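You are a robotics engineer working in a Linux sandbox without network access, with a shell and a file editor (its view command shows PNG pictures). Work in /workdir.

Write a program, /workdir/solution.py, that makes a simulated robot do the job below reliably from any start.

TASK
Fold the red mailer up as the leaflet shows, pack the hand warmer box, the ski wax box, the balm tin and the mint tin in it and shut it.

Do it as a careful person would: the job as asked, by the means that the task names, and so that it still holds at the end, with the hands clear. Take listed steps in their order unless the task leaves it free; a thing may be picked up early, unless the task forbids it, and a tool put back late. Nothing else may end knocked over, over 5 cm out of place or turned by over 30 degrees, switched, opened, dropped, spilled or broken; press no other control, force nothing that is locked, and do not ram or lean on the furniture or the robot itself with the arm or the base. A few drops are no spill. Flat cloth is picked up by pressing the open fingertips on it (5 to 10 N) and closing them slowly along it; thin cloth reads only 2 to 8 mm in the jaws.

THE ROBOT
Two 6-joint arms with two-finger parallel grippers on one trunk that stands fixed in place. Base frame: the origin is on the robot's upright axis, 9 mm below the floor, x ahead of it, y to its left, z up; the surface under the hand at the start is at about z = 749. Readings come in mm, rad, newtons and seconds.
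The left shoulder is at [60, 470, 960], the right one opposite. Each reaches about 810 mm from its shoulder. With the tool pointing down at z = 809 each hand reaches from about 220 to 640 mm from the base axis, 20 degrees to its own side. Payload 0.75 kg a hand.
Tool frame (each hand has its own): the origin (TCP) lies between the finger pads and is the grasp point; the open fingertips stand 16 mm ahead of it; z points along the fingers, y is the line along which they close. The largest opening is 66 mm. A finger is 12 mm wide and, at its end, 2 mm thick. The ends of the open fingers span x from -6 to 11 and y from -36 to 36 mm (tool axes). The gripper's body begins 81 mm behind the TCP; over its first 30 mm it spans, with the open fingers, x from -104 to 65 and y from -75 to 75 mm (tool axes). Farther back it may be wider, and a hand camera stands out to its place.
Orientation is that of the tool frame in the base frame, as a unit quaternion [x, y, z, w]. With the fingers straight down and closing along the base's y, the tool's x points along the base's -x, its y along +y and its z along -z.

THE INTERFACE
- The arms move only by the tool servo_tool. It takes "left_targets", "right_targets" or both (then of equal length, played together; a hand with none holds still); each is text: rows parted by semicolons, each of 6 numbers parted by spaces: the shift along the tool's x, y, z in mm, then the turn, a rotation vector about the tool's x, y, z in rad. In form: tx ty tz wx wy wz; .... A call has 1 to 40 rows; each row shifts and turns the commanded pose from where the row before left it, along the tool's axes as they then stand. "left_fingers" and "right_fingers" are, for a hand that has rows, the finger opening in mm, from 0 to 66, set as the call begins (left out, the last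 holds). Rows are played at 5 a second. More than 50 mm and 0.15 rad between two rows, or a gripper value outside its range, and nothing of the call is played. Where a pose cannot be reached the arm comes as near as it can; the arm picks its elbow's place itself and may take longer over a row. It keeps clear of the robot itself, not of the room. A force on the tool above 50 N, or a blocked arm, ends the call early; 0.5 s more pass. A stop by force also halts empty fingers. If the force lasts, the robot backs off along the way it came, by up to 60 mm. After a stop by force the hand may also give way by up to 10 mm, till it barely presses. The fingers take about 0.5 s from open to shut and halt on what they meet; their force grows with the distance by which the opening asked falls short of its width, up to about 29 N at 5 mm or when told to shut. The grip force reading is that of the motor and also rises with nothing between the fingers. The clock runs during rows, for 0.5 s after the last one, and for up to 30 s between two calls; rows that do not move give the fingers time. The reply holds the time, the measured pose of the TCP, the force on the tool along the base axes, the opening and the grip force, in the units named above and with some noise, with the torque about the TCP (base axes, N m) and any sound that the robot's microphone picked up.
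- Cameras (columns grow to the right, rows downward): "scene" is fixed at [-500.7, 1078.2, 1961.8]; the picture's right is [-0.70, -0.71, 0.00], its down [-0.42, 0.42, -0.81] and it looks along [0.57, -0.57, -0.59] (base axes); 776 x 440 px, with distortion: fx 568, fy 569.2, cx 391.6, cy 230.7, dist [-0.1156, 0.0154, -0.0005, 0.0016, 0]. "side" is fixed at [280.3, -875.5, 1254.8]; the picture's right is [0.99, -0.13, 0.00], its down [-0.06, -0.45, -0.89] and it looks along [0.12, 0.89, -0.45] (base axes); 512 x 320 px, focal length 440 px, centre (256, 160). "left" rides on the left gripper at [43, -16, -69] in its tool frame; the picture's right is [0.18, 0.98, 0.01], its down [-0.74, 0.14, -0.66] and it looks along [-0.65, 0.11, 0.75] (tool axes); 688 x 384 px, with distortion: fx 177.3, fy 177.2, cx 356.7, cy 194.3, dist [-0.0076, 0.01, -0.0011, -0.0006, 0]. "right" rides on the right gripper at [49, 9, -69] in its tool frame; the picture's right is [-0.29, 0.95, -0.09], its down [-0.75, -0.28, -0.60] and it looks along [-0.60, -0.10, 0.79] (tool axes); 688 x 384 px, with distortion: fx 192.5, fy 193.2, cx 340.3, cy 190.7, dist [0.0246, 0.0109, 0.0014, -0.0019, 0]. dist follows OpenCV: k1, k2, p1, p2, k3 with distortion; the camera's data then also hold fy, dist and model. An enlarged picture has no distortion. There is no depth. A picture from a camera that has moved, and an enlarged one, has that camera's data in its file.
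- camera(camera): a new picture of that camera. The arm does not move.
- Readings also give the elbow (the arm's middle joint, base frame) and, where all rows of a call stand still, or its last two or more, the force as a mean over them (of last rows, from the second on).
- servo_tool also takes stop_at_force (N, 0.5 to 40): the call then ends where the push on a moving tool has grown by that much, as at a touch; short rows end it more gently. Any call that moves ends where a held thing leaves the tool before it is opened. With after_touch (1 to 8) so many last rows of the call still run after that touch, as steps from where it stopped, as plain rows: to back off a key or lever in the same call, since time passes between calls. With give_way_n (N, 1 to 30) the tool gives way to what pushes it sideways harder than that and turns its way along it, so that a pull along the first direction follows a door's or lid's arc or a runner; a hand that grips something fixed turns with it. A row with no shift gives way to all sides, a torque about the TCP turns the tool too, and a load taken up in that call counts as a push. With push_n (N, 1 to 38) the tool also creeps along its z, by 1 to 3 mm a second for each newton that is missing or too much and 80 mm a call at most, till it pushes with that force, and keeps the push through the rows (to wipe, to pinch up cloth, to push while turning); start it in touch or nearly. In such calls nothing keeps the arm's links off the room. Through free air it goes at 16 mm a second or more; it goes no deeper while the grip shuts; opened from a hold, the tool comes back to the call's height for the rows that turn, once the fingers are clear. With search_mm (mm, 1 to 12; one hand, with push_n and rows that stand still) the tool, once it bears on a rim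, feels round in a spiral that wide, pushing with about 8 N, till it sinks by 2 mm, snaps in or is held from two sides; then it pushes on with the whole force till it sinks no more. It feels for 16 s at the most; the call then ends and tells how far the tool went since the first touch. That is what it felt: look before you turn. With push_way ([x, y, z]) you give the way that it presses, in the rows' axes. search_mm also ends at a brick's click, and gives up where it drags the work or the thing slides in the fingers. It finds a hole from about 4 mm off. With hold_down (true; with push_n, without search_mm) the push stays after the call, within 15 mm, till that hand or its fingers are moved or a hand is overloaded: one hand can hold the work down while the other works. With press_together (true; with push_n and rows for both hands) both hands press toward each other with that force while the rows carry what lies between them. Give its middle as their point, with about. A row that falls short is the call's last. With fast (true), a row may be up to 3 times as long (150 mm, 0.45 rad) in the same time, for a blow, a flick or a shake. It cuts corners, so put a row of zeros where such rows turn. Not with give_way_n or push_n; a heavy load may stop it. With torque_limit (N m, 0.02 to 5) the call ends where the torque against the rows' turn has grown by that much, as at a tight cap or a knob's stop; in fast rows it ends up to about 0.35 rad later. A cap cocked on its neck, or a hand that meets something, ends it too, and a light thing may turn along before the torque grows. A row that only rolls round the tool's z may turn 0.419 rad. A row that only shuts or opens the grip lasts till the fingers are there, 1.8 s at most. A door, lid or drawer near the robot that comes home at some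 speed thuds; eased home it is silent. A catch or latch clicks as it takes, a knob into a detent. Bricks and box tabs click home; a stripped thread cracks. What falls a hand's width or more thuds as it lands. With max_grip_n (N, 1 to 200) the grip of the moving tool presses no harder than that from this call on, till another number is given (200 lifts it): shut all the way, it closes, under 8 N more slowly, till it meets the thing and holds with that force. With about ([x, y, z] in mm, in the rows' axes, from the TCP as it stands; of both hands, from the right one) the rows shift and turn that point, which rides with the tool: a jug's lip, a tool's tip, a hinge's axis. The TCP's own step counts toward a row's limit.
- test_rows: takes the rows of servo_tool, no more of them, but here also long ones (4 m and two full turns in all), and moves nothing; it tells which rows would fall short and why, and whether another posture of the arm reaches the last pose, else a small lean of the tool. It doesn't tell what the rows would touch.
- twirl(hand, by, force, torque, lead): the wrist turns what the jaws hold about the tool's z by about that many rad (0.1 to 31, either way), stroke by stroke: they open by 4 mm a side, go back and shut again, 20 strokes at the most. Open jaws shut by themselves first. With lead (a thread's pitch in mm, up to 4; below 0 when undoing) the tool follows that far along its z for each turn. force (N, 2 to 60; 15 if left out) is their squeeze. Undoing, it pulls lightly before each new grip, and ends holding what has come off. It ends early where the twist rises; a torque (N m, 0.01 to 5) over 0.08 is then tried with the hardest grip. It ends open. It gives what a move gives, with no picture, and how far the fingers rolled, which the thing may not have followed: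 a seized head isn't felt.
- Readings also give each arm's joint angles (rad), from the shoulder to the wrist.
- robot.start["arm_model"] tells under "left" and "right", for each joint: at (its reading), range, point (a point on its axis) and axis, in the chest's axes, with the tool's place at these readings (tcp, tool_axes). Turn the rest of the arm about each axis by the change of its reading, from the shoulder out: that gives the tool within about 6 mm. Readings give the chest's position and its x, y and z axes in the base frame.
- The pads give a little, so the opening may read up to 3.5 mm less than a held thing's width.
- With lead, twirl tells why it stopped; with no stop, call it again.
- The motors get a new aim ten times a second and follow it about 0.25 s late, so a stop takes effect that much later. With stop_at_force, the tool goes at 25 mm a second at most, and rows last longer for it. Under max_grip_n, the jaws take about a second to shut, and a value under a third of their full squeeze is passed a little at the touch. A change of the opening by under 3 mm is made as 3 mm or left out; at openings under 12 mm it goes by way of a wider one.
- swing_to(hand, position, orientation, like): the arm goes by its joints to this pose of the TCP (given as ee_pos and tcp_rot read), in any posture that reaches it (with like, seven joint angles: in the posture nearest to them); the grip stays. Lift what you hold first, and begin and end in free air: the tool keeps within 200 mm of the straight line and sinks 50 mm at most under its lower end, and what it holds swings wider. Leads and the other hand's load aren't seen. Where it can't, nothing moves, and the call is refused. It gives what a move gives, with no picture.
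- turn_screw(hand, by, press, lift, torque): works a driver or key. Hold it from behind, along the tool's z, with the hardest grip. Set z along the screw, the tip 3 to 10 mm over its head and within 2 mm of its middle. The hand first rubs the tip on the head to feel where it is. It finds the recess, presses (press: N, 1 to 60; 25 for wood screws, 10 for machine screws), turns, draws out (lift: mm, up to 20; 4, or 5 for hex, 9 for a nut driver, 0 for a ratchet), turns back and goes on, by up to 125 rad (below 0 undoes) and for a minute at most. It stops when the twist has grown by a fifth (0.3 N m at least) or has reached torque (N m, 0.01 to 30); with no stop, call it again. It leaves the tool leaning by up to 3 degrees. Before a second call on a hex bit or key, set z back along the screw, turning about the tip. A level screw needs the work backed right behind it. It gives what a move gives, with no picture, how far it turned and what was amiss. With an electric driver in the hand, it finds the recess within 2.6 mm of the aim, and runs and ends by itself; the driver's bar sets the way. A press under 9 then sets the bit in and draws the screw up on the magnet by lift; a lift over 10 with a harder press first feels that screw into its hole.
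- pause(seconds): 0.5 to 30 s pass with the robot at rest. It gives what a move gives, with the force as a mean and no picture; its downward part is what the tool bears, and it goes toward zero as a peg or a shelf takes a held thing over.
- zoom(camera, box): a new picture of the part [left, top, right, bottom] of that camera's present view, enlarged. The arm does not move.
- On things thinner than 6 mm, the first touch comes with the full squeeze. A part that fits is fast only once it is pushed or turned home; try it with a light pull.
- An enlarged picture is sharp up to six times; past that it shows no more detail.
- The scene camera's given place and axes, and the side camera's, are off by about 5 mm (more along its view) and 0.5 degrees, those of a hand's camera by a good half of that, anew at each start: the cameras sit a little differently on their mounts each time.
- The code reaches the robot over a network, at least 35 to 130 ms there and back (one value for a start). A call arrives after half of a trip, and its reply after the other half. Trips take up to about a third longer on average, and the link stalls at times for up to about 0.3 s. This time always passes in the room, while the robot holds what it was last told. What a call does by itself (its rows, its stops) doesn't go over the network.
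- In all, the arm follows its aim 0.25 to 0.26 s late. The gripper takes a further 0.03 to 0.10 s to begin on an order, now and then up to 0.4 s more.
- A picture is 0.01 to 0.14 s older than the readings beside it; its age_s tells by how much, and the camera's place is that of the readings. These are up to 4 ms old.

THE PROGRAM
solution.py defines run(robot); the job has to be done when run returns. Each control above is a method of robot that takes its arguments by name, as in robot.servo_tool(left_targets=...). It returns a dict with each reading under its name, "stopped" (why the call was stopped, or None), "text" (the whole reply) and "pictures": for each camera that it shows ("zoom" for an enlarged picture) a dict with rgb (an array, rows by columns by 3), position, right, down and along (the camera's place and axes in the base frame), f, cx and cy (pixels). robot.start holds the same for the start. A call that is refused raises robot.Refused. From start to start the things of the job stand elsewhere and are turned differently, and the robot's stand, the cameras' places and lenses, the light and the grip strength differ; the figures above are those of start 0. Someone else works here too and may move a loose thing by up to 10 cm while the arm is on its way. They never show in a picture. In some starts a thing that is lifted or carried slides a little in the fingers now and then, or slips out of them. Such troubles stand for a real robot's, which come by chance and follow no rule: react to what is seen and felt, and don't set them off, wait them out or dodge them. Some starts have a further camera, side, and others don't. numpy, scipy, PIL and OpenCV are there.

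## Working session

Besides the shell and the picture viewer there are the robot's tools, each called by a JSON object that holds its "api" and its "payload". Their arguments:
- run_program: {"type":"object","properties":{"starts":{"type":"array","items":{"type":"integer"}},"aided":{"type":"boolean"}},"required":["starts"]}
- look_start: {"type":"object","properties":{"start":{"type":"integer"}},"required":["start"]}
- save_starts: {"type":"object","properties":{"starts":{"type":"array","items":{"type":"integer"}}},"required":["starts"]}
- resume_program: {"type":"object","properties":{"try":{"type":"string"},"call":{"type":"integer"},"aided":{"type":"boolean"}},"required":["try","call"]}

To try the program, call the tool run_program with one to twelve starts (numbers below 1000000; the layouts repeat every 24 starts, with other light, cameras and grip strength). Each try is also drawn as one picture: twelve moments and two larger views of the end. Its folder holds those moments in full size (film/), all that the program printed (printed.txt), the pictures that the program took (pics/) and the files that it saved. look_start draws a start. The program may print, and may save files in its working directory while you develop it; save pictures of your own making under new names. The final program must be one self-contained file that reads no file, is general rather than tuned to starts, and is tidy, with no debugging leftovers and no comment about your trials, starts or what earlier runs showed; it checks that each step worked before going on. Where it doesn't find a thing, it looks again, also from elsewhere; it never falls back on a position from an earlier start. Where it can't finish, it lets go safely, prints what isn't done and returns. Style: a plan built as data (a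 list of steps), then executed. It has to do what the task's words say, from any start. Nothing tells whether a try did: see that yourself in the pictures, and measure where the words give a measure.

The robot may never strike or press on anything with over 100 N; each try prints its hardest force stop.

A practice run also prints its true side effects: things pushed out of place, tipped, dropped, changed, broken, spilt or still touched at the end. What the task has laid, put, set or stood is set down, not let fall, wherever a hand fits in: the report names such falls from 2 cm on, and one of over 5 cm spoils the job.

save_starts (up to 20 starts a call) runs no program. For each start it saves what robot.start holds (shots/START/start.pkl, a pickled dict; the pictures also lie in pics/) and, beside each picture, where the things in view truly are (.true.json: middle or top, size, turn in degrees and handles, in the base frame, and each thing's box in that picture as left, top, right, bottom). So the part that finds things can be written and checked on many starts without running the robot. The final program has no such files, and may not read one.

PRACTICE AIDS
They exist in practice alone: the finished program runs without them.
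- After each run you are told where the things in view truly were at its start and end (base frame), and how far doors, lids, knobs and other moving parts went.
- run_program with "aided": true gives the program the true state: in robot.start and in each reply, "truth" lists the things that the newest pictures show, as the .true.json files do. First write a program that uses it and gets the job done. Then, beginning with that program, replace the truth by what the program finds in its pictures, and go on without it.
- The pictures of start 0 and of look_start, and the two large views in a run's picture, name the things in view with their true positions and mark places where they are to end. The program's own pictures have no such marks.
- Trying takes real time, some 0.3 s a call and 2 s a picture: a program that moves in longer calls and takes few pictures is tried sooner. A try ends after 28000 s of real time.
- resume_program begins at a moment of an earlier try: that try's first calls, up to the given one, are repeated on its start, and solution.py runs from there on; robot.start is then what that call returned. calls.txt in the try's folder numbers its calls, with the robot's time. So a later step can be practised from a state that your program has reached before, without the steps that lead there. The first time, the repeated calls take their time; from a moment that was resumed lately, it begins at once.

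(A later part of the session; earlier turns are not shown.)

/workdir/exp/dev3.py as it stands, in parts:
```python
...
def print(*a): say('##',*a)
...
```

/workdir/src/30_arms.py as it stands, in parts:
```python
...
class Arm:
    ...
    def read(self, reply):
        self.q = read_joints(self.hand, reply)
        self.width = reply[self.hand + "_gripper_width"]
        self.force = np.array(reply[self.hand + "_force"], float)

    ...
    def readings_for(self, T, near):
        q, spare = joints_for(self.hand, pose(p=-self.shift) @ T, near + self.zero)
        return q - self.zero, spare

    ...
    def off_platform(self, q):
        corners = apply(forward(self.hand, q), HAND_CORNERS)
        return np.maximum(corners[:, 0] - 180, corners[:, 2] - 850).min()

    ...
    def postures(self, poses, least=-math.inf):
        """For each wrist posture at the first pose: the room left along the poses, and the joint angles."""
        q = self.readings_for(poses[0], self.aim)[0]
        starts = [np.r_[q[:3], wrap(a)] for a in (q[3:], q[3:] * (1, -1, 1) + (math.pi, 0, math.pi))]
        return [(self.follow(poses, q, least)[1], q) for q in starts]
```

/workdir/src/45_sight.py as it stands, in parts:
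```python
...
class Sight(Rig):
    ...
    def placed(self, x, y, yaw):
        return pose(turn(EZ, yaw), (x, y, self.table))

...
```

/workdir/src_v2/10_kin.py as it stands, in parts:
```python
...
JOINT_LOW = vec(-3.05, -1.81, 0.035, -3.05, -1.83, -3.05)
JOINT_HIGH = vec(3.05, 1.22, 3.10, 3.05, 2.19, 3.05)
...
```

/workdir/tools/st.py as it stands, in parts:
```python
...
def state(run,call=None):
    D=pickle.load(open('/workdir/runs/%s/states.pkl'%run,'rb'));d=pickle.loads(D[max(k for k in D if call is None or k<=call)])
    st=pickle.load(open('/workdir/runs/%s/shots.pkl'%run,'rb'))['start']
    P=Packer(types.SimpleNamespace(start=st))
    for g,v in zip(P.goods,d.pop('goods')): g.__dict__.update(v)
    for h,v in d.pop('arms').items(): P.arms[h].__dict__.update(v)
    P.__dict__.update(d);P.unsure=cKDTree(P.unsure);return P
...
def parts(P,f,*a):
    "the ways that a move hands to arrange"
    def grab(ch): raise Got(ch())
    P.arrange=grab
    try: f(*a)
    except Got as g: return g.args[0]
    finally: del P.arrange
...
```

```bash
cd /workdir && cat src/40_views.py src/45_sight.py
```

```text
# ---------------------------------------------------------------- pictures

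def tone(value):
    """Pixel values on a scale on which light and shade leave the differences between the channels alone."""
    return np.log((value + 15) / (330 - value))


def panel_rims(step=4.0):
    """Points along the rims of all panels: the number of the panel, the point and the way along the rim."""
    rims = [(k, (*(a + (b - a) * (i + 0.5) / n), CARD / 2), (*unit(b - a), 0))
            for k, (_, _, _, outline) in enumerate(PANELS.values()) for a, b in zip(outline, np.roll(outline, -1, 0))
            for n in [round(np.linalg.norm(b - a) / step)] for i in range(n)]
    return [np.array(column) for column in zip(*rims)]


RIM_PANEL, RIM_POINT, RIM_WAY = panel_rims()
CORNER_PANEL = np.concatenate([[k] * len(panel[3]) for k, panel in enumerate(PANELS.values())])
CORNER_POINT = np.array([(x, y, CARD / 2) for panel in PANELS.values() for x, y in panel[3]])
CORNER_RANGE = [np.flatnonzero(CORNER_PANEL == k) for k in range(len(PANELS))]


def carried(poses, points):
    """Each point moved by a pose of its own."""
    return np.einsum("nij,nj->ni", poses[:, :3, :3], points) + poses[:, :3, 3]


class View:
    """A picture without its distortion. Points given to it are in the frame of its camera."""

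    def __init__(self, picture, arm=None):
        self.focal = vec(picture["f"], picture.get("fy", picture["f"]))
        self.centre = vec(picture["cx"], picture["cy"]) - 0.5
        lens = np.array([(self.focal[0], 0, self.centre[0]), (0, self.focal[1], self.centre[1]), (0, 0, 1)])
        bend = np.array(picture.get("dist", np.zeros(5)), float)
        rgb = np.ascontiguousarray(picture["rgb"], np.float32)
        self.rgb = cv2.GaussianBlur(cv2.undistort(rgb, lens, bend), (0, 0), 0.6)
        self.clear = (cv2.undistort(np.ones(rgb.shape[:2], np.float32), lens, bend) > 0.99).astype(np.uint8)
        self.redness = tone(self.rgb[..., 0]) - tone(self.rgb[..., 1])
        self.plain = None            # the tones of the bare table
        u, _, v = np.linalg.svd(np.array([picture["right"], picture["down"], picture["along"]], float).T)
        self.given = pose(u @ v, picture["position"])
        if arm:
            self.hand, self.q = arm.hand, arm.q
            self.mount = inv(forward(arm.hand, arm.q)) @ self.given

    def judge(self, table, card):
        """From the redness of the table and of the card: how much each pixel speaks for card (1) or against (-1)."""
        red, green = self.rgb[..., 0], self.rgb[..., 1]
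        evidence = np.clip((self.redness - 0.55 * table - 0.45 * card) / (0.2 * (card - table)), -1, 1)
        lit = np.where(evidence > 0, red - 15, green - 8) / 20
        self.evidence = (evidence * np.clip(lit, 0, 1) * self.clear).astype(np.float32)
        self.coarse = cv2.resize(self.evidence, None, fx=0.5, fy=0.5, interpolation=cv2.INTER_AREA)
        self.excess = np.maximum(red + 15 - 345 / (1 + np.exp(-tone(green) - table)), 0).astype(np.float32)

    def pixels(self, points):
        return points[..., :2] / np.maximum(points[..., 2:], 1) * self.focal + self.centre

    def sample(self, image, pixels):
        shape = pixels.shape[:-1]
        pixels = np.clip(pixels, -9, 9999).astype(np.float32).reshape(len(pixels), -1, 2)
        return cv2.remap(image, pixels, None, cv2.INTER_LINEAR).reshape(shape + image.shape[2:])

    def hide(self, corners, margin=4):
        """Mark what a convex body covers."""
        front, rear = corners[corners[:, 2] > 4], corners[corners[:, 2] <= 4]
        if len(front):
            a, b = front[:, None], rear[None]
            cuts = (a + (b - a) * (a[..., 2:] - 4) / (a[..., 2:] - b[..., 2:])).reshape(-1, 3)
            hull = cv2.convexHull(np.clip(self.pixels(np.vstack([front, cuts])), -2e4, 2e4).astype(np.int32))
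            cv2.fillPoly(self.clear, [hull], 0)
            cv2.polylines(self.clear, [hull], True, 0, 2 * margin)

    def silhouette(self, poses, scale=1.0):
        """Where the panels at these poses fill the picture."""
        mask = np.zeros([round(n * scale) for n in self.clear.shape], np.uint8)
        pixels = (self.pixels(carried(poses[CORNER_PANEL], CORNER_POINT)) + 0.5) * scale - 0.5
        pixels = np.clip(pixels * 16, -1e5, 1e5).astype(np.int32)
        for corners in CORNER_RANGE:
            cv2.fillConvexPoly(mask, pixels[corners], 1, shift=4)
        return mask

    def contour(self, poses):
        """The rim points that stand out against the background: panel, point, pixel and outward way in the picture."""
        facing = -np.sign(np.einsum("ni,ni->n", poses[:, :3, 2], poses[:, :3, 3]))
        points, poses_of = RIM_POINT + np.outer(facing[RIM_PANEL], EZ * CARD / 2), poses[RIM_PANEL]
        local = carried(poses_of, points)
        pixels = self.pixels(local)
        way = self.pixels(carried(poses_of, points + RIM_WAY)) - pixels
        outward = way[:, ::-1] * (-1, 1) * (facing[RIM_PANEL] / (np.linalg.norm(way, axis=1) + 1e-9))[:, None]
        beyond = 2 + 3 * self.focal[0] / np.maximum(local[:, 2:], 1)
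        probes = pixels[:, None] + outward[:, None] * (beyond * (0, 0, 1) + (-2.5, 2.5, 0))[..., None]
        keep = ((self.sample(self.silhouette(poses), probes) == (1, 0, 0)).all(1)
                & self.sample(self.clear, probes).all(1) & (local[:, 2] > 30))
        return RIM_PANEL[keep], points[keep], pixels[keep], outward[keep]

    def edges(self, pixels, outward, reach):
        """How far outward of each pixel the red ends, within reach; nan where it does not."""
        steps = np.arange(-reach - 2, reach + 2.1, 0.5)
        lines = pixels[:, None] + outward[:, None] * steps[:, None]
        excess, evidence = self.sample(self.excess, lines), self.sample(self.evidence, lines)
        fall = excess[:, 2:-4] - excess[:, 4:-2]
        before, fall, after = fall[:, :-2], fall[:, 1:-1], fall[:, 2:]
        is_edge = (evidence[:, :-8] > 0.3) & (evidence[:, 8:] < -0.3) & (fall >= before) & (fall > after)
        merit = is_edge * fall / (1 + (steps[4:-4] / reach) ** 2)
        best = np.arange(len(pixels)), merit.argmax(1)
        peak = (after - before)[best] / (4 * (2 * fall - before - after)[best] + 1e-9)
        return np.where(merit[best] > 1.5, steps[4:-4][best[1]] + peak, np.nan)
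# ---------------------------------------------------------------- finding the mailer and the arms' errors
# All unknowns stand in one vector (mm and degrees): the mailer's x, y and turn, the table's height, the creases,
# and for each arm its joints' zeros, its shoulder's place and its camera's seat.

PLACE, TABLE, FOLDS = slice(0, 3), 3, slice(4, 20)
ERRORS = {"left": slice(20, 35), "right": slice(35, 50)}
ERROR_SPREAD = vec(2, 0.6, 0.6, 3, 3, 3, 2, 2.5, 2, 3.5, 3.5, 4.5, 0.3, 0.3, 0.3)
WOBBLE = vec(0.35, 0.35, 0.35, 0.001, 0.001, 0.001)       # of a hand's camera from picture to picture, mm and rad
PLATFORM = block((-200, 170), (-650, 650), (770, 835))
LABEL = block((-60, 60), (125, 195), (0,))


@functools.lru_cache(maxsize=64)
def stacked_panel_poses(angles):
    return np.array(list(panel_poses(dict(zip(CREASES, angles))).values()))


def blank_cover(points, margin=2):
    """Which 2-D points of the mailer frame the flat blank covers."""
    return np.max([inside_by(panel[3], points) for panel in PANELS.values()], 0) > -margin


class Sight(Rig):
    """Looks at the mailer with the hands' cameras and fits its outline."""

    def __init__(self, robot):
        super().__init__(robot)
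        self.errors = np.zeros(30)
        self.redness = {}            # for each hand's camera: of the table and of the card
        self.latest = {hand: View(robot.start["pictures"][hand], self.arms[hand]) for hand in HANDS}
        self.seen = None             # the unknowns as they were last made out
        self.fast = set()            # the creases that a tab has locked
        self.lost = False            # whether the last look failed
        self.screens = []            # corners of things that may hide the mailer

    def placed(self, x, y, yaw):
        return pose(turn(EZ, yaw), (x, y, self.table))

    def unknowns(self):
        return np.r_[self.box[:2, 3], heading(self.box), self.table, [self.folds[c] for c in CREASES], self.errors]

    def adopt(self, x):
        self.table, self.errors = x[TABLE], x[20:].copy()
        self.box, self.folds = self.placed(*x[PLACE]), dict(zip(CREASES, x[FOLDS]))
        for hand, arm in self.arms.items():
            arm.zero, arm.shift = np.radians(x[ERRORS[hand]][:6]), x[ERRORS[hand]][6:9]

    def camera(self, view, x=None):
        e = (self.unknowns() if x is None else x)[ERRORS[view.hand]]
        return (pose(p=e[6:9]) @ forward(view.hand, view.q + np.radians(e[:6])) @ view.mount
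                @ pose(rot(np.radians(e[12:])), e[9:12]))

    def seen_poses(self, view, x, camera=None):
        """The panels' poses in the frame of the camera."""
        camera = self.camera(view, x) if camera is None else camera
        return inv(camera) @ pose(turn(EZ, x[2]), x[[0, 1, TABLE]]) @ stacked_panel_poses(tuple(x[FOLDS]))

    def find_blank(self, pictures):
        """The rough place of the flat blank: where its shape best matches the red in all pictures, seen from above."""
        cell = 8.0
        ground = np.dstack(np.mgrid[-150:1050:cell, -750:750:cell])
        patch = np.dstack(np.mgrid[-320:321:cell, -320:321:cell])
        maps = []
        for name, picture in pictures.items():
            view = View(picture)
            pixels = view.pixels(apply(inv(view.given), np.dstack([ground, ground[..., 0] * 0 + self.table])))
            redness, lit = view.sample(view.redness, pixels), view.sample(view.rgb, pixels)[..., 0] > 70
            if lit.sum() > 200:
                level = (np.percentile(redness[lit], 40) + max(1.1, np.percentile(redness[lit], 98))) / 2
                maps.append((np.clip((redness - level) * 5, -1, 1) * lit, 9 if name in HANDS else 3))
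        best = (0, None)
        for yaw in range(-180, 180, 4):
            shape = blank_cover(patch @ turn(EZ, yaw)[:2, :2]).astype(np.float32)
            score = sum(cv2.GaussianBlur(cv2.dilate(cv2.filter2D(m.astype(np.float32), -1, shape),
                                                    np.ones((slack, slack))), (0, 0), 1) for m, slack in maps)
            at = np.unravel_index(np.argmax(score), ground.shape[:2])
            best = max(best, (np.max(score) / shape.sum(), (*ground[at], yaw)), key=lambda found: found[0])
        if best[0] < 0.3:
            raise Trouble("the flat mailer is not in sight")
        self.box = self.placed(*best[1])

    def screen(self, view, margin=4):
        """Mark in a view what the robot and other things cover."""
        inward, other = inv(self.camera(view)), self.arms[OTHER[view.hand]]
        arm = self.arms[view.hand]
        for corners in hand_hulls(arm.width)[:3]:
            view.hide(apply(inward @ arm.true_pose(view.q), corners), margin)
        joints = [T[:3, 3] for T in links(other.hand, other.q + other.zero)]
        cube = block(*[(-38, 38)] * 3)
        bodies = [apply(other.true_pose(), corners) for corners in hand_hulls(other.width)] + self.screens + [PLATFORM]
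        bodies += [np.vstack([cube + joints[a], cube + joints[b]]) for a, b in ((1, 2), (2, 4))]
        lid = self.box @ panel_poses(self.folds)["lid"]
        if inv(inward @ lid)[2, 3] < 0:
            bodies.append(apply(lid, LABEL))
        for corners in bodies:
            view.hide(apply(inward, corners))

    def photograph(self, hand, margin=4):
        view = self.latest[hand] = View(self.robot.camera(camera=hand)["pictures"][hand], self.arms[hand])
        self.screen(view, margin)
        if hand in self.redness:
            view.judge(*self.redness[hand])
        return view

    def outlooks(self, hand, target, count, gap, distances=(220, 430), slant=62):
        """Views toward a point that this hand can reach, as yet without a picture."""
        arm, points, found = self.arms[hand], np.vstack([self.card_points()[::3], self.things]), []
        for _ in range(100 * count):
            tilt, around, roll, up = self.random.uniform((0, 0, 0, 8), (slant, 360, 360, 34))
            R = turn(EZ, around) @ turn(EY, 180 - tilt) @ turn(EZ, roll)
            T = pose(R, target - R[:, 2] * self.random.uniform(*distances)) @ pose(turn(EY, up))
            room, q = arm.postures([T @ pose(p=-self.latest[hand].mount[:3, 3])])[self.random.integers(2)]
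            if room > 8 and self.clearance(hand, q, 66, points) > gap:
                view = copy.copy(self.latest[hand])
                view.q, view.clear = q, np.ones_like(view.clear)
                self.screen(view)
                found.append(view)
                if len(found) == count:
                    break
        return found

    def visit(self, hand, outlooks, worth, margin=4):
        """Take a picture from the outlook that is worth the most."""
        arm = self.arms[hand]
        for view in sorted(outlooks, key=lambda view: 0.12 * np.abs(view.q - arm.q).sum() - worth(view))[:4]:
            try:
                self.travel(hand, view.q)
            except NoWay:
                continue
            self.wait()
            return self.photograph(hand, margin)
        raise NoWay("the %s hand finds no place to look from" % hand)

    def equations(self, view, x, free, reach=None):
        """Normal equations for the free unknowns from the edges in one view (with no reach: those to be expected),
        and how many edge points agree with x and how many were looked for."""
        camera = self.camera(view, x)
        poses = self.seen_poses(view, x, camera)
        panel, points, pixels, outward = view.contour(poses)
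        if len(pixels) < 5:
            return np.zeros((len(free), len(free))), np.zeros(len(free)), 0, 0
        local = carried(poses[panel], points)
        moved = [carried(self.seen_poses(view, x + 0.01 * (np.arange(len(x)) == k), camera if k < 20 else None)[panel],
                         points) for k in free]
        moved += [apply(pose(rot(e[3:]), e[:3]), local) for e in np.diag(WOBBLE * 0.01)]
        slopes = ((view.pixels(np.array(moved)) - pixels) * outward).sum(-1).T * 100
        slopes = np.c_[slopes, np.full(len(slopes), 0.3)]
        offset = view.edges(pixels, outward, reach) if reach else np.zeros(len(pixels))
        grain = 0.6 + 0.6 * view.focal[0] / local[:, 2]
        weight = np.nan_to_num(1 / (1 + (offset / (0.3 * (reach or 1))) ** 2)) / (grain + 0.1 * (reach or 2)) ** 2
        H, b = (slopes.T * weight) @ slopes, (slopes.T * weight) @ np.nan_to_num(offset)
        n = len(free)
        share = H[:n, n:] @ np.linalg.inv(H[n:, n:] + np.eye(7))
        sides = view.sample(view.evidence, pixels[:, None] + outward[:, None] * [[-2], [2]]) if reach else 0
        wrong = (sides * vec(-1, 1) > 0.5).any(-1)
        return H[:n, :n] - share @ H[n:, :n], b[:n] - share @ b[n:], (np.abs(offset) < 1.5 * grain).sum(), wrong.sum()

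    def fit(self, views, x, expected, spread, reaches=(6, 4, 3, 2, 2)):
        """Fit the unknowns to the edges: the unknowns, how well the free ones are known, and the share of the
        outline that agrees."""
        free, x = np.flatnonzero(spread), x.copy()
        for reach in reaches:
            H, b, right, wrong = map(sum, zip(*(self.equations(view, x, free, reach) for view in views)))
            trust = 1 / (spread[free] ** 2 + 0.3 * (x - expected)[free] ** 2)
            H = H + np.diag(trust)
            x[free] += np.linalg.solve(H, b - trust * (x - expected)[free])
        return x, H, right / (right + wrong + 5)

    def search(self, views, x, expected, spread, rounds):
        """A random search for the unknowns that make the silhouettes cover the most red: their score and they."""
        free = np.flatnonzero(spread)
        odds = np.sqrt(spread[free]) / np.sqrt(spread[free]).sum()
        cameras = [self.camera(view, x) for view in views]
        areas = [(2 * np.linalg.norm(C[:3, 3] - self.box[:3, 3]) / v.focal[0]) ** 2 for v, C in zip(views, cameras)]

        def score(y):
            covered = sum(area * np.vdot(view.coarse, view.silhouette(
                self.seen_poses(view, y, camera if free[-1] < 20 else None), 0.5).astype(np.float32))
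                for view, camera, area in zip(views, cameras, areas))
            return covered - 120 * np.log1p(((y - expected)[free] / spread[free]) ** 2).sum()

        best = score(x)
        for _ in range(rounds):
            y, picks = x.copy(), self.random.choice(free, self.random.integers(1, 4), p=odds)
            y[picks] += self.random.normal(size=len(picks)) * spread[picks] * 10 ** self.random.uniform(-1.2, 0.5)
            if CHILD.get(picks[0]) in free and self.random.uniform() < 0.4:
                y[CHILD[picks[0]]] -= (y - x)[picks[0]] * self.random.uniform(0.5, 2)
            y[FOLDS] = np.clip(y[FOLDS], -25, 155)
            merit = score(y)
            if merit > best:
                best, x = merit, y
        return best, x

    def gain(self, view, x, free, known):
        return np.linalg.slogdet(known + self.equations(view, x, free)[0])[1]

    def learn_colours(self, views, x, slack):
        """Measure the redness of the table and of the card, slack pixels to either side of the expected outline."""
        table, card = [], []
        for view in views:
            mask = view.silhouette(self.seen_poses(view, x))
            depth = cv2.distanceTransform(mask, cv2.DIST_L2, 3) - cv2.distanceTransform(1 - mask, cv2.DIST_L2, 3)
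            usable = (view.clear > 0) & (view.rgb[..., 0] > 55)
            card += list(view.redness[usable & (depth > slack / 2)])
            table += list(view.redness[usable & (depth < -slack) & (depth > -slack - 25)])
        if min(len(card), len(table)) < 100 or np.percentile(card, 60) < np.median(table) + 0.25:
            raise Trouble("the mailer is not where it was first seen")
        self.redness[views[0].hand] = np.median(table), np.percentile(card, 60)
        for view in views:
            view.judge(*self.redness[view.hand])

    def calibrate(self, count=11):
        """Find the arms' errors, the table's height and the blank's place from pictures of the blank from all round."""
        expected, views, hands = self.unknowns(), [], sorted(HANDS, key=lambda hand: -SIDE[hand] * self.box[1, 3])
        x, spread = expected.copy(), np.r_[20, 20, 3, 8, np.zeros(46)]
        for hand in hands:
            self.withdraw(OTHER[hand])
            spread[ERRORS[hand]] = ERROR_SPREAD
            free, own = np.flatnonzero(spread), []
            known = np.diag(spread[free] ** -2.0) + sum(self.equations(view, x, free)[0] for view in views)
            rough = np.r_[spread[:3] * (not views), np.zeros(47)]
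            rough[ERRORS[hand]][[0, 3, 4, 5]] = 3
            for k in range(count):
                outlooks = self.outlooks(hand, apply(self.box, (0, 60, 0)), 25, 90 if k < 2 else 40)
                own.append(self.visit(hand, outlooks, lambda view: self.gain(view, x, free, known), 12))
                self.learn_colours(own, x, 5 if k else 25)
                if k < 3:
                    x = self.search(own, x, expected, rough, 700)[1]
                x, known, agreed = self.fit(views[::3] + own, x, expected, spread, (12, 8, 5, 3, 2)[3 * (k > 4):])
                self.adopt(x)
            views += own
        x, known, agreed = self.fit(views, x, expected, spread, (4, 2, 2))
        if agreed < 0.8:
            raise Trouble("the pictures of the flat mailer do not agree")
        self.adopt(x)
        self.seen = x
        return views

    def glance(self, hand):
        """Check from where a hand is that the mailer still lies as it did."""
        self.wait()
        view = self.photograph(hand)
        inside = cv2.erode(view.silhouette(self.seen_poses(view, self.unknowns())), np.ones((11, 11))) * view.clear > 0
        self.missing = (view.evidence[inside] < -0.5).sum() / (inside.sum() + 500)
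        if self.missing > 0.3:
            raise Trouble("the mailer has been moved")

    def look(self, first, *changed):
        """Find where the mailer lies and how it is folded now. first: the hand that looks first; changed:
        the creases that were worked on."""
        expected, self.lost = self.unknowns(), True
        spread = np.r_[12, 12, 6, 0, [0 if c in self.fast else 15 if c in changed else 4 if abs(self.folds[c]) > 4 else 1
                                      for c in CREASES], np.zeros(30)]
        free, x, before, views = np.flatnonzero(spread), expected, np.where(spread, self.seen, expected), []
        known = np.diag(spread[free] ** -2.0)
        for k in range(7):
            hand = (first, OTHER[first])[k // 2 % 2]
            self.withdraw(OTHER[hand])
            self.grip(hand, 66)
            outlooks = self.outlooks(hand, self.card_points().mean(0), 20, 45 + 10 * k, (240 + 20 * k, 430))
            views.append(self.visit(hand, outlooks, lambda view: self.gain(view, x, free, known)))
            starts = [x, before] + [expected + (before - expected) * self.random.uniform()
                                    + self.random.normal(size=50) * spread * (1 + k * (np.arange(50) < 3))
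                                    for _ in range(5 * (k > 1))]
            x = max((self.search(views, start, expected, spread, 800) for start in starts), key=lambda a: a[0])[1]
            x, known, agreed = self.fit(views, x, expected, spread)
            doubt = np.sqrt(np.diag(np.linalg.inv(known)))[:3]
            if agreed > 0.8:
                self.adopt(x)
                if k > 0 and doubt.max() < 0.5 + 0.1 * k and agreed > 0.95 - 0.025 * k:
                    self.seen, self.lost = x, False
                    return
        raise Trouble("the mailer's shape cannot be made out")


CHILD = {4 + CREASES.index(PANELS[name][0]): 4 + k for k, name in reversed(list(enumerate(CREASES)))
         if PANELS[name][0] != "floor"}
```

```bash
cd /workdir && cat src/50_survey.py; cat tools/st.py; cat tools/fake.py; cat w.sh f2.sh f24.sh tools/res.sh
```

```text
# ---------------------------------------------------------------- the table, the leaflet's stand and the things to pack

class Good:
    """A thing to pack. Its frame lies under its middle, x across it and y along it."""
    height = 17.5

    def __init__(self, name, colour, width, length):
        self.name, self.colour, self.usual = name, colour, vec(width, length)
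        self.size, self.round = self.usual, width == length
        self.pose = None             # on the table
        self.seat = None             # in the mailer's frame, once it is packed

    def points(self):
        outline = vec((-1, -1), (1, -1), (1, 1), (-1, 1)) * self.size / 2
        points = spread(outline, 8.0) * (1, 1, 0)
        if self.round:
            points /= np.maximum(1, np.linalg.norm(points, axis=1, keepdims=True) / (self.size[0] / 2))
        return points + EZ * self.height


def best_run(values):
    """The run of neighbours with the greatest sum in any row: that sum, the row, and where the run begins and ends."""
    total = np.pad(np.cumsum(np.atleast_2d(values), 1), ((0, 0), (1, 0)))
    gain = total - np.minimum.accumulate(total, 1)
    row, end = np.unravel_index(gain.argmax(), gain.shape)
    return gain[row, end], row, total[row, :end + 1].argmin(), end


def grid(frame, us, vs):
    return apply(frame, block(us, vs, (0,))).reshape(len(us), len(vs), 3)


def likeness(tones, colour):
    """How much each pixel speaks for a colour (1) or against it (-1), from its tones less those of the table."""
    red, green, blue = np.moveaxis(tones, -1, 0)
    margins = {"green": (green - red - 0.5, green - blue + 0.2, green + 0.5),
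               "blue": (green - red - 0.35, blue - green - 0.35, blue - 0.3),
               "yellow": (green - blue - 0.25, red - green + 0.55, green - 0.4),
               "white": (blue - 0.9, green - 0.8, red - 0.5),
               "table": (0.3 - abs(green - red), 0.3 - abs(blue - green), 0.8 - abs(green + 0.15))}[colour]
    return np.clip(np.min(margins, 0) * 5, -1, 1)


def consensus(maps):
    return np.nansum(maps, 0) / (np.isfinite(maps).sum(0) + 0.5)


class Surveyor(Sight):
    """Maps where the table is free and finds the things to pack."""

    def __init__(self, robot):
        super().__init__(robot)
        self.goods = [Good("hand warmer box", "green", 50, 85), Good("ski wax box", "blue", 42, 80),
                      Good("balm tin", "yellow", 50, 50), Good("mint tin", "white", 41, 61)]
        self.stand = NOTHING         # points on the leaflet's stand
        self.unsure = None           # points at the table's height that did not look like table

    def mind_things(self, but=None):
        """From now on keep clear of the stand and of the goods on the table."""
        self.things = np.vstack([self.stand] + [apply(good.pose, good.points()) for good in self.goods
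                                                if good is not but and good.pose is not None])

    def from_above(self, view, points):
        """The tones in a view at these points less those of the table; nan where the view does not show them."""
        def tones(at):
            local = apply(inv(camera), at)
            pixels = view.pixels(local)
            shown = (view.sample(view.clear, pixels) > 0) & (local[..., 2] > 20)
            shown &= camera[2, 3] - at[..., 2] > 0.4 * np.linalg.norm(local, axis=-1)
            return np.where(shown[..., None], tone(view.sample(view.rgb, pixels)), np.nan)

        camera = self.camera(view)
        if view.plain is None:
            around = tones(grid(self.placed(0, 0, 0), range(330, 650, 8), range(-450, 450, 8))).reshape(-1, 3)
            view.plain = self.table_tones(view, around)
        return tones(points) - view.plain

    def table_tones(self, view, tones):
        tones = tones[abs(tones[..., 0] - tones[..., 1] - self.redness[view.hand][0]) < 0.3]
        return np.percentile(tones, 45, axis=0) if len(tones) > 40 else np.nan

    def find_line(self, views, angles, us, measure):
        """The straight edge on the table that measures the most: a frame at its right end, with x across it."""
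        best, vs = (4.0, None), np.arange(-600, 800, 12)
        for angle in angles:
            frame = self.placed(0, 0, angle)
            points = grid(frame, us, vs)
            tones = np.array([self.from_above(view, points) for view in views])
            tones[:, blank_cover(apply(inv(self.box), points)[..., :2], 8)] = np.nan
            steps = (tones[:, 3:] + tones[:, 2:-1] - tones[:, 1:-2] - tones[:, :-3]) / 2
            score, row, begin, _ = best_run(consensus(measure(*np.moveaxis(steps, -1, 0))))
            if score > best[0]:
                best = (score, frame @ pose(p=(np.mean(us[row + 1:row + 3]), vs[begin], 0)))
        return best[1]

    def look_round(self):
        """Pictures of the whole table within reach."""
        views = []
        for hand in HANDS:
            self.withdraw(OTHER[hand])
            self.grip(hand, 66)
            for x, y in ((280, 120), (320, 420), (520, 420), (580, 150)):
                target = vec(x, SIDE[hand] * y, self.table)
                views.append(self.look_down(hand, target, 160, self.outlooks(hand, target, 40, 50, (280, 430))))
        return views

    def look_down(self, hand, target, radius, outlooks):
        """Take the picture that shows the most of the table round a point, and the most nearly from above."""
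        ground = target + block(*[np.linspace(-radius, radius, 9)] * 2, (0,))

        def worth(view):
            camera = self.camera(view)
            shown = view.sample(view.clear, view.pixels(apply(inv(camera), ground))).mean()
            return 10 * shown - 5 * math.acos(unit(camera[:3, 3] - target)[2])

        return self.visit(hand, outlooks, worth)

    def map_table(self, views):
        """Find the table's near edge, the foot of the leaflet's stand, and where the table is bare."""
        edge = self.find_line(views, range(-20, 21, 2), np.arange(140, 400, 6), lambda red, green, blue: np.minimum(
            abs(red + green + blue) / 3 + 2 * abs(red - green), 0.5) - 0.12)
        self.edge = self.placed(170, 0, 0) if edge is None else edge
        self.edge = self.edge @ pose(p=EX * min(0, self.on_table(self.box[:3, 3]) - 50))
        foot = self.find_line(views, range(-40, 41, 2), np.arange(380, 900, 6),
                              lambda red, green, blue: np.clip(blue, -0.2, 0.7) - 0.3)
        if foot is not None:
            board = block((0,), range(-10, 471, 16), range(0, 300, 18))
            self.stand = apply(foot, np.vstack([board + 0.5 * board[:, 2:] * EX, block(range(0, 220, 10), (-10,), (3,))]))
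        ground = grid(self.placed(0, 0, 0), range(150, 750, 8), range(-600, 600, 8))
        bare = consensus([likeness(self.from_above(view, ground), "table") for view in views])
        bare[blank_cover(apply(inv(self.box), ground)[..., :2], 8)] = 1
        for good in self.goods:
            bare[np.linalg.norm(ground - good.pose[:3, 3], axis=-1) < 65] = 1
        self.unsure = cKDTree(np.vstack([ground[cv2.blur(bare, (5, 5)) < 0.1], ground[0]]))

    def find_goods(self, views):
        """Find roughly where the things that are still to be packed lie."""
        ground = grid(self.placed(0, 0, 0), range(150, 780, 4), range(-680, 680, 4))
        tones = np.array([self.from_above(view, ground + EZ * Good.height) for view in views])
        setting = 0.6 * cv2.blur(consensus(likeness(tones, "table")), (37, 37))
        for good in self.goods:
            if good.seat is None:
                alike = consensus(likeness(tones, good.colour))
                score = cv2.GaussianBlur(alike, (0, 0), 3) - cv2.blur(np.maximum(alike + 0.6, 0), (45, 45)) + setting
                if score.max() < -0.3:
                    raise Trouble("the %s is not in sight" % good.name)
                good.pose = pose(p=ground[np.unravel_index(score.argmax(), score.shape)])
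                setting[np.linalg.norm(ground - good.pose[:3, 3], axis=-1) < 40] = -9

    def outline(self, view, good):
        """Find a thing near its last place in a view from above and fit its outline; tell whether it was found."""
        wide, near = np.arange(-150, 151, 2.0), np.arange(-64, 64.1, 0.5)
        ground = grid(raised(good.pose, good.height), wide, wide)
        view.plain = 0
        view.plain = self.table_tones(view, self.from_above(view, ground)[apply(inv(self.edge), ground)[..., 0] > 10])
        tones = self.from_above(view, ground)
        alike = np.nan_to_num(likeness(tones, good.colour), nan=-0.7)
        score = cv2.GaussianBlur(alike, (0, 0), 7) - cv2.blur(alike, (81, 81))
        for colour in {"green", "blue", "yellow"} - {good.colour}:
            score -= 4 * cv2.blur((likeness(tones, colour) > 0.7) * 1.0, (23, 23))
        score -= np.linalg.norm(ground - good.pose[:3, 3], axis=-1) / 500
        score[apply(inv(self.edge), ground)[..., 0] < 0] = -9
        middle = ground[np.unravel_index(score.argmax(), score.shape)]

        def rectangle(angle):
            frame = pose(turn(EZ, angle), middle)
            patch = self.from_above(view, grid(frame, near, near))
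            own = np.nan_to_num(np.maximum(likeness(patch, good.colour), likeness(patch, "white")), nan=-0.3)
            for colour in {"green", "blue", "yellow"} - {good.colour}:
                own[likeness(patch, colour) > 0.7] = -1
            along = slice(88, 168)
            for _ in range(3):
                across = slice(*best_run(own[:, along].sum(1))[2:])
                total, _, *ends = best_run(own[across].sum(0))
                along = slice(*ends)
            ends = near[0] - 0.25 + 0.5 * vec((across.start, along.start), (across.stop, along.stop))
            size = (ends[1] - ends[0]) / (0.894 if good.round else 1)
            return total - 5 * (size[0] > size[1]) * total, angle, frame @ pose(p=(*ends.mean(0), -good.height)), size

        best = max(map(rectangle, range(0, 180, 10)), key=lambda fit: fit[0])
        _, _, place, size = max(map(rectangle, range(best[1] - 6, best[1] + 7)), key=lambda fit: fit[0])
        if score.max() > 0.15:
            good.pose = place
        if score.max() < 0.15 or np.abs(size / good.usual - 1).max() > 0.17:
            return False
        good.size = size
        return True

    def spot(self, good):
        """Find just how a thing lies; where it is not, look from higher up, and then all round."""
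        for k, height in enumerate((200, 330, 200, 200, 330, 200, 240)):
            if k == 3:
                self.find_goods(self.look_round())
            hand, target = HANDS[int(good.pose[1, 3] < 0)], apply(good.pose, EZ * good.height)
            self.withdraw(OTHER[hand])
            self.grip(hand, 66)
            outlooks = (self.outlooks(hand, target, 40, 30, (height - 20, height + 30), 14)
                        or self.outlooks(hand, target, 40, 30, (height - 40, height + 80), 40))
            view = self.look_down(hand, target, 50 if height < 300 else 140, outlooks)
            if self.outline(view, good) and height < 300 and np.linalg.norm(good.pose[:2, 3] - target[:2]) < 35:
                self.mind_things()
                return
        raise Trouble("the %s cannot be made out" % good.name)

    def survey(self):
        """Learn the arms' errors and where everything is."""
        self.find_blank(self.robot.start["pictures"])
        views = self.calibrate()[::2] + self.look_round()
        self.find_goods(views)
        self.map_table(views)
        self.mind_things()
        for good in sorted(self.goods, key=lambda good: good.pose[1, 3]):
            self.spot(good)
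"from st import *; P=state('062_start3',649)  -> offline Packer with the saved state (src as it is now)"
import glob,pickle,types,sys
exec(''.join(open(f).read()+'\n\n' for f in sorted(glob.glob('/workdir/src/*.py'))),globals())
np.set_printoptions(precision=1,suppress=True,linewidth=200)
def state(run,call=None):
    D=pickle.load(open('/workdir/runs/%s/states.pkl'%run,'rb'));d=pickle.loads(D[max(k for k in D if call is None or k<=call)])
    st=pickle.load(open('/workdir/runs/%s/shots.pkl'%run,'rb'))['start']
    P=Packer(types.SimpleNamespace(start=st))
    for g,v in zip(P.goods,d.pop('goods')): g.__dict__.update(v)
    for h,v in d.pop('arms').items(): P.arms[h].__dict__.update(v)
    P.__dict__.update(d);P.unsure=cKDTree(P.unsure);return P
class Got(Exception): pass
def parts(P,f,*a):
    "the ways that a move hands to arrange"
    def grab(ch): raise Got(ch())
    P.arrange=grab
    try: f(*a)
    except Got as g: return g.args[0]
    finally: del P.arrange
def why(P,way,box=None):
    box=P.box if box is None else box;arm=P.arms[way.hand]
    for r,roll in enumerate(way.rolls):
        for room,q in arm.postures(box@way.dense@roll):
            if room<-25: continue
            path=arm.follow(box@way.poses@roll,q)[0]
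            print(' ',way.hand,'roll',r,'room %.0f'%room,'gaps',[round(P.clearance(way.hand,at,way.opening,np.vstack([apply(box,s),P.things]),False,False)) for at,s in zip(path,way.scenes)])
"""Kinematic stand-in for the robot: runs the plan on recorded maps. usage: fake.py START"""
exec(open('/workdir/tools/load.py').read())
import traceback
class Fake:
    class Refused(Exception): pass
    def __init__(s,p): s.q={h:p.arms[h].q for h in HANDS};s.w={h:66. for h in HANDS};s.t=0
    def reply(s,**k):
        r=dict(stopped=None,text='click')
        for h in HANDS:
            g=-SIDE[h];r[h+'_joint angles']=np.insert(s.q[h]*[g,1,1,g,1,g],2,0);r[h+'_gripper_width']=s.w[h];r[h+'_force']=[0,0,0]
        return r
    pause=reply
    def swing_to(s,hand,position,orientation,like):
        s.q[hand]=read_joints(hand,{hand+'_joint angles':like});s.t+=3;return s.reply()
    def servo_tool(s,**k):
        for h in HANDS:
            if h+'_targets' in k:
                s.q[h]=P.arms[h].aim;s.t+=.5+.2*k[h+'_targets'].count(';');s.w[h]=k.get(h+'_fingers',s.w[h])
                if k.get('max_grip_n')==6: s.w[h]=60
                if k.get(h+'_fingers')==0:
                    f=sys._getframe()
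                    while f:
                        n=f.f_code.co_name;L=f.f_locals
                        if n=='travel': break
                        w={'carry':lambda:L['good'].size[0]-1,'pinch':lambda:2,'clamp':lambda:8.5,'crease_strip':lambda:2,'shift':lambda:8.5,'seat_tab':lambda:8.5}.get(n)
                        if w: s.w[h]=w();break
                        f=f.f_back
        return s.reply()
def setup(n):
    global P
    rec=sorted(glob.glob(f'/workdir/runs/05[5-9]_start{n}')+glob.glob(f'/workdir/runs/0[6-9]?_start{n}'));T=truth(n)
    if rec: P,V=load(rec[0],upto=30);V=V[:22:2]+V[22:30];P.find_goods(V);P.map_table(V)
    else:
        P,V=load('/workdir/runs/055_start17',upto=30);m=T['red mailer'];P.box=P.placed(*m['centre'][:2],m['yaw']);P.edge=P.placed(min(240,*[T[g.name]['centre'][0]-50 for g in P.goods]),0,0);P.unsure=cKDTree([(0,0,0)])
        l=T.get('leaflet',dict(centre=(680,330),yaw=-90));foot=P.placed(*l['centre'][:2],l['yaw']+90)@pose(p=(-72,-228,0));board=block((0,),range(-10,471,16),range(0,300,18));P.stand=apply(foot,np.vstack([board+0.5*board[:,2:]*EX,block(range(0,220,10),(-10,),(3,))]))
    for g in P.goods: t=T[g.name];g.pose=P.placed(*t['centre'][:2],t['yaw']+90);g.size=vec(*t['size'][1::-1])
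    P.mind_things();P.robot=Fake(P)
    def look(h,*a): P.withdraw(OTHER[h]);P.withdraw(h)
    P.look=look;P.spot=lambda g:look('left');P.glance=lambda *a:None
    sh=P.shift;P.shift=lambda goal:(print('   shift',goal[:2,3].round(),round(heading(goal))),sh(goal))
    ar=P.arrange
    cr=P.crank;P.crank=lambda w:(print('   crank',w.note[0],w.hand),cr(w))
    fo=P.fold
    def fold(w,**k):
        if w.route: print(' leg',w.hand[0],list(w.folds),round(heading(P.box@w.route[-1])),end='')
        f=dict(P.folds);fo(w,**k)
        if w.route: P.folds.update({c:max(f[c],sprung(a)) for c,a in w.folds.items()})
    P.fold=fold
    def arrange(parts):
        try: r=ar(parts)
        except NoWay: print([why(w,P.box) for w in parts()]);raise
        m=[10*P.rate(w,P.box,-1)[0] for w in parts()];print('%s'%np.round(m),[why(w,P.box) for w in parts()] if min(m)<2 else '',end=' ');return r
    P.arrange=arrange
    return P
def why(ways,box):
    o=[]
    for w in ways:
        arm=P.arms[w.hand]
        for i,roll in enumerate(w.rolls):
            room,q=max(arm.postures(box@w.dense@roll),key=lambda a:a[0]);path=arm.follow(box@w.poses@roll,q)[0]
            c=[P.clearance(w.hand,at,w.opening,np.vstack([apply(box,sc),P.things]),False,False) for at,sc in zip(path,w.scenes)]
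            o+=['%s%d room %.0f gap %.0f@%d'%(w.hand[0],i,room,min(c),np.argmin(c))]
    return ', '.join(o)
def step(name,*a):
    t=time.time()
    try: getattr(P,name)(*a);print(name,[getattr(x,'name',x) for x in a],'ok t=%d cpu=%d'%(P.robot.t,time.time()-t))
    except Trouble as e: print(name,'FAIL',e,[(f.name,f.lineno) for f in traceback.extract_tb(e.__traceback__)][1:]);sys.exit()
if __name__=='__main__':
    setup(int(sys.argv[1]))
    step('clear_table');print([g.pose[:2,3].round() for g in P.goods])
    while not P.flattened: step('raise_front')
    if len(sys.argv)>2: sys.exit()
    if P.folds['back ear+']<12: step('raise_back')
    for b in (42,64): step('raise_back');P.folds['back']=b
    for sd in (-1,1): step('fold_ears',sd)
    for sd in (1,1,-1,-1): step('roll_side',sd)
    G=P.goods
    for a in ((G[0],-1),(G[1],1),(G[2],-1,G[0]),(G[3],1,G[1])):
        while a[0].seat is None: step('pack',*a)
    step('fold_flaps');step('shut')
# w.sh RUN START [from-call] : compact log
cd /workdir; for s in $2; do echo == $s; grep -v '^   carry\|^ spot\|  moved\|^   let_g\|^   relea\|glance' runs/$1_start$s/log.txt | grep -v "${4:-zzzz}" | awk -v c=${3:-0} '{ if (match($0,/ c[0-9]+/) && substr($0,RSTART+2,RLENGTH-2)+0>=c) p=1; if (p||c==0) print }' | sed 's/\[ */[/g; s/  */ /g; s/-0\([ )]\)/0\1/g' | cut -c1-200; done
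cd /workdir; export OMP_NUM_THREADS=1 OPENBLAS_NUM_THREADS=1; (timeout 550 python3 -u tools/fake.py $1 > /tmp/a.txt 2>&1 &  timeout 550 python3 -u tools/fake.py $2 > /tmp/b.txt 2>&1; wait); for f in a b; do tail -n 60 /tmp/$f.txt | grep -v '\^\^' | cut -c1-220 | tr '\n' ';' ; echo; done
cd /workdir; export OMP_NUM_THREADS=1 OPENBLAS_NUM_THREADS=1; mkdir -p /tmp/f; echo ${2:-$(seq 0 23)} | tr ' ' '\n' | xargs -P2 -I{} sh -c "timeout 400 python3 -u tools/fake.py {} $1 > /tmp/f/{}.txt 2>&1"; for n in ${2:-$(seq 0 23)}; do echo -n "$n: "; grep -v '^\[array\|^clear_table .. ok' /tmp/f/$n.txt | tr '\n' ';' | sed 's/raise_front \[\] ok//g; s/  */ /g; s/back ear/be/g' | tr -d "'[]" | cut -c1-260; done
# res.sh RUN_startN CALL [extra python file]: build a solution that resumes from the state saved at that call
cd /workdir; python3 -c "
import pickle;d=pickle.load(open('runs/$1/states.pkl','rb'));print('STATE=%r'%d[$2])" > /tmp/s.py; ./mk.sh exp/dev3.py /tmp/s.py ${3:-/tmp/o.py}
```

```bash
cd /workdir && grep '^#' runs/062_start14/log.txt | cut -c1-170 | tail -32; grep -n "def shut" -A42 exp/ops.py | cut -c1-220
```

```text
# recover c175 t266 v38:2 cpu1 (360 6 -93) d0,0,0 
# crank c215 t334 v44:2 cpu1 (362 7 -93) d0,-1,0 F=17
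# crank c235 t379 v47:2 cpu1 (363 2 -92) d-1,0,-1 be-=23
# shift c254 t412 v50:2 cpu1 (378 -72 -115) d0,-1,0 be-=26
# shift c273 t438 v53:2 cpu1 (426 -138 -132) d2,-1,0 F=23
# raise_front c297 t486 v56:2 cpu1 (426 -138 -132) d2,-1,0 F=86 fe+=-5 fe-=-5
# crank c315 t517 v59:2 cpu1 (428 -138 -131) d2,0,-1 be+=24
# shift c334 t548 v62:2 cpu1 (377 -86 -108) d1,0,-1 F=86
# raise_back c357 t593 v65:2 cpu1 (382 -81 -110) d1,-1,0 B=49 be+=8
# shift c376 t628 v68:2 cpu1 (395 -26 -95) d0,0,-1 F=85
# raise_back c403 t682 v71:3 cpu4 (386 -34 -90) d1,-1,0 B=77 be+=8 be-=11
# fold_ears c434 t752 v75:2 cpu1 (386 -35 -89) d0,-1,-1 B=73 fe-=89 be-=82/77
# fold_ears c462 t819 v78:2 cpu1 (387 -36 -90) d1,-1,0 B=72 fe+=96/87 be+=78
# shift c479 t841 v81:2 cpu1 (405 -19 -78) d1,-1,0 F=86 fe+=96/87
# crease_strip c516 t910 v84:3 cpu4 (402 -20 -78) d0,-1,0 o+=29 t+=58 fe+=96/87
# roll_strip c570 t1014 v88:4 cpu7 (401 -21 -77) d0,-1,-1 F=93/88 B=90 o+=90 i+=90/85 fe+=85/89 fe-=75/87 be-=80
# shift c590 t1050 v93:2 cpu1 (392 -20 -102) d2,0,0 F=92 i+=90/85 fe-=76/87
# crease_strip c624 t1111 v96:2 cpu1 (393 -20 -101) d2,0,0 i+=90/85 o-=31 t-=57 fe-=75/87
# roll_strip c674 t1205 v99:3 cpu4 (388 -21 -101) d1,-2,0 F=90 B=88 fe+=80/89 be+=90 o-=90 i-=90/87
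# pack c702 t1258 v103:3 cpu3 (384 -19 -101) d1,-1,0 fe+=80/89
# pack c730 t1312 v107:3 cpu3 (386 -19 -101) d1,1,0 fe+=75/89
# pack c758 t1366 v111:3 cpu4 (385 -20 -101) d2,0,0 fe+=76/89
# pack c800 t1451 v115:6 cpu15 (386 -20 -101) d1,0,0 fe+=67/89
# fold_flaps c858 t1575 v122:6 cpu16 (390 -21 -100) d1,1,0 tuck=64 fe+=62/89 w+=58 w-=58
# shift c871 t1603 v129:0 cpu1 (431 -97 -111) d1,0,-1 F=90
## While trying to shut the lid: the left hand finds no place to look from.
## at [('shut', 1771), ('arrange', 1501), ('shift', 1463), ('look', 1924), ('look', 1008), ('visit', 879)] c871
# recover c902 t1656 v129:6 cpu16 (435 -98 -112) d1,1,0 tuck=49 fe+=89
# shut c958 t1755 v136:5 cpu11 (381 -82 -102) d1,0,0 lid=14 tuck=60 w+=64 w-=58
## While trying to shut the lid: there is no way to shift the mailer.
## at [('shut', 1771), ('arrange', 1501), ('shift', 1473)] c958
## stop
127:def shut(s,h,tag,M,cams=('side',)):
128-    s.look();g=OTHER[h];sg=1 if tag=='+' else -1;Wg='wing'+tag;V='wing'+('-' if sg>0 else '+');BOX={'back':90};w0=s.folds[Wg]
129-    def pin(lid,wing,M=M): return M@pinch_pose({**BOX,'lid':lid,Wg:wing},Wg,(sg*118,165),90-sg*43,sg)
130-    def poke(lid,wing,off=0): return M@tool_at(apply(panel_poses({**BOX,'lid':lid,V:wing})[V],(-sg*(82+36),172,-2.5-off)),(-sg*.8,0,.6),-sg*EY)
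131-    s.home(g)
132-    P=[backed(pin(0,w0,s.box),35),pin(0,w0,s.box)]+[pin(0,w0,blend(s.box,M,u)) for u in (.25,.5,.75,1)]
133-    _,q=s.choose([(h,P+[pin(0,96),pin(34,96)])]);s.say(s.merit);s.travel(h,q,20);s.move({h:P[1:2]},step=8);s.grip(h,0);s.move({h:P[2:]},step=8);s.show('moved',h);s.look()
134-    _,q=s.choose([(g,[poke(0,40,15),poke(0,94),poke(34,94)])]);s.say(s.merit);s.travel(g,q,0)
135-    ws=(45,60,75,86,95)
136-    s.move({h:[pin(0,max(w,w0)) for w in (65,85,95,96,96)],g:[poke(0,w) for w in (45,60,80,100,115)]},step=6,loose=True);s.show('poke',g)
137-    for ls in ((10,20),(28,34)):
138-        s.move({h:[pin(l,95) for l in ls],g:[poke(l,115) for l in ls]},step=6,loose=True);s.show('lower',h)
139-    s.move({h:[pin(34,91)],g:[poke(34,88)]},loose=True);s.move({g:[poke(34,88,40)]},loose=True);s.show('away',g);s.snap((0,30,100),cams=cams)
140-    def over(lid,t,w=None,a=35,b=33,lam=None,off=0):
141-        f={**BOX,'lid':lid,'tuck':t};A=outside_point(f,'tuck',(-sg*25,208.5+a));B=outside_point(f,'lid',(-sg*25,208.5-b));c=unit(A-B) if lam is None else turn(EX,lam)@-EY
142-        w=w or np.linalg.norm(A-B);up=np.cross(c,EX);up*=np.sign(up[2])
143-        return lambda face:(M@tool_at(B+c*w/2+up*off,up-sg*.25*EX,face*c),w)
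144-    t0=max(60,s.folds['tuck'])
145-    W=[over(34,t0,off=35),over(34,t0)]+[over(l,t) for l,t in ((40,t0+5),(45,88),(49,102),(53,116),(60,117),(65,114))]+[over(70,106,a=28)]+[over(70,95,w,lam=20) for w in (50,66)]+[over(l,90,66,lam=k) for l,k in ((80,8
146-    (_,_,face),q=s.choose([(g,[w(f)[0] for w in W],f) for f in (1,-1)]);s.say(s.merit,face);W=[w(face) for w in W];s.travel(g,q,W[0][1])
147-    for k,(T,w) in enumerate(W[1:]):
148-        s.move({g:[T]},opening=w,step=6,loose=True,max_grip_n=15);s.show('k%d'%k,g)
149-        if k==0: letgo(s,h,12,25);s.move({h:[pose(p=M[:3,:3]@vec(sg*50,0,20))@backed(pin(34,90),25)]})
150-        if k in (4,7): s.snap((0,30,100),cams=cams)
151-    s.move({g:[T]*2},push=(0,0,-10));s.show('press',g)
152-    s.move({g:[raised(T,60)]});s.show('end',g);s.take(s.robot.pause(seconds=10));s.show('end',g);s.snap(cams=cams)
```

```bash
cd /workdir && cat >> tools/st.py <<'E'
def limits(P,way,box=None):
    "which limit is the tightest along a way"
    box=P.box if box is None else box;arm=P.arms[way.hand];out=[]
    for r,roll in enumerate(way.rolls):
        for room,q in arm.postures(box@way.dense@roll):
            if room<-30: continue
            L=[]
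            for k,T in enumerate(box@way.dense@roll):
                q,spare=arm.readings_for(T,q);m=np.degrees(np.minimum(q-JOINT_LOW,JOINT_HIGH-q))
                L+=[((spare-3)/1.5,'reach',k),(m.min(),'j%d'%m.argmin(),k),(math.degrees(abs(q[4]))*1.2-6,'sing',k),(2*arm.off_platform(q),'plat',k)]
            b={}
            for v,n,k in sorted(L): b.setdefault(n,(v,k))
            out.append('r%d '%r+' '.join('%s %.0f@%d'%(n,*v) for n,v in list(b.items())[:3]))
    return way.hand[0]+' n%d '%len(way.dense)+' | '.join(out)
E
cd tools; cat > /tmp/t.py <<'E'
from st import *
P=state('062_start14',858)
ps=parts(P,P.shut)
for at in ((395,-25,-95),(442,-74,-107),(460,-40,-95),(480,0,-90),(460,0,-110),(440,-40,-120)):
    print(at)
    for w in ps: print('   ',limits(P,w[0],P.placed(*at)))
E
PYTHONPATH=. python3 /tmp/t.py
```

```text
Traceback (most recent call last):
  File "/tmp/t.py", line 1, in <module>
    from st import *
  File "/workdir/tools/st.py", line 3, in <module>
    exec(''.join(open(f).read()+'\n\n' for f in sorted(glob.glob('/workdir/src/*.py'))),globals())
    ~~~~^^^^^^^^^^^^^^^^^^^^^^^^^^^^^^^^^^^^^^^^^^^^^^^^^^^^^^^^^^^^^^^^^^^^^^^^^^^^^^^^^^^^^^^^^^
  File "<string>", line 9, in <module>
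ModuleNotFoundError: No module named 'cv2'
```

```bash
cd /workdir && cat > t.sh <<'E'
# t.sh < script : run an offline script with tools/st.py loaded
cd /workdir; export OMP_NUM_THREADS=1 OPENBLAS_NUM_THREADS=1; f=$(mktemp /tmp/tXXXX.py); (echo "exec(open('/workdir/tools/st.py').read())"; cat) > $f; timeout 560 python3 -u $f "$@"
E
chmod +x t.sh; tail -n +2 /tmp/t.py | ./t.sh
```

```text
(395, -25, -95)
    l n14 r0 plat 1@13 sing 8@2 j1 23@13 | r0 plat 3@13 sing 5@2 j1 23@13
    r n17 r0 j1 25@2 reach 29@0 sing 31@11 | r1 j5 -23@10 j1 26@2 sing 31@11
    r n10 r0 sing 41@9 j1 42@9 reach 144@5 | r0 sing 40@9 j5 42@9 j1 43@8
(442, -74, -107)
    l n14 r0 sing 12@2 j1 20@13 reach 52@8
    r n17 r0 j1 29@2 sing 35@11 reach 40@0 | r1 j5 -28@10 j1 30@2 sing 34@11
    r n10 r0 sing 37@8 j1 45@9 reach 160@5 | r0 sing 36@8 j5 36@9 j1 47@5
(460, -40, -95)
    l n14 r0 sing 9@2 j1 19@13 reach 57@8 | r0 sing 7@2 j1 19@13 j3 24@0
    r n17 r0 reach 1@0 j1 10@0 sing 28@10 | r1 j5 -10@10 reach 4@0 j1 12@0
    r n10 r0 j1 37@9 sing 46@9 reach 110@0 | r0 j1 37@9 sing 45@9 reach 110@0
(480, 0, -90)
    l n14 r0 sing 8@2 j1 21@13 reach 68@8 | r0 sing 6@2 j1 21@13 j3 34@0
    r n17 r1 reach -29@0 j1 -0@2 j5 5@10
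    r n10 r0 j1 29@0 sing 51@9 reach 72@0 | r0 j1 29@0 sing 50@9 reach 72@0
(460, 0, -110)
    l n14 r0 sing 7@4 j5 16@13 j1 34@11
    r n17 r0 reach 6@0 j1 14@2 sing 50@11 | r1 j5 -20@10 reach 9@0 j1 16@2
    r n10 r0 sing 26@8 j1 39@9 reach 130@5 | r0 sing 25@8 j1 39@9 reach 130@5
(440, -40, -120)
    l n14 r0 sing 11@5 j5 13@13 j1 32@8
    r n17 r0 j1 30@2 reach 46@0 sing 49@15
    r n10 r0 sing 21@5 j3 31@9 j2 48@0 | r0 j5 19@9 sing 20@5 reach 172@5
```

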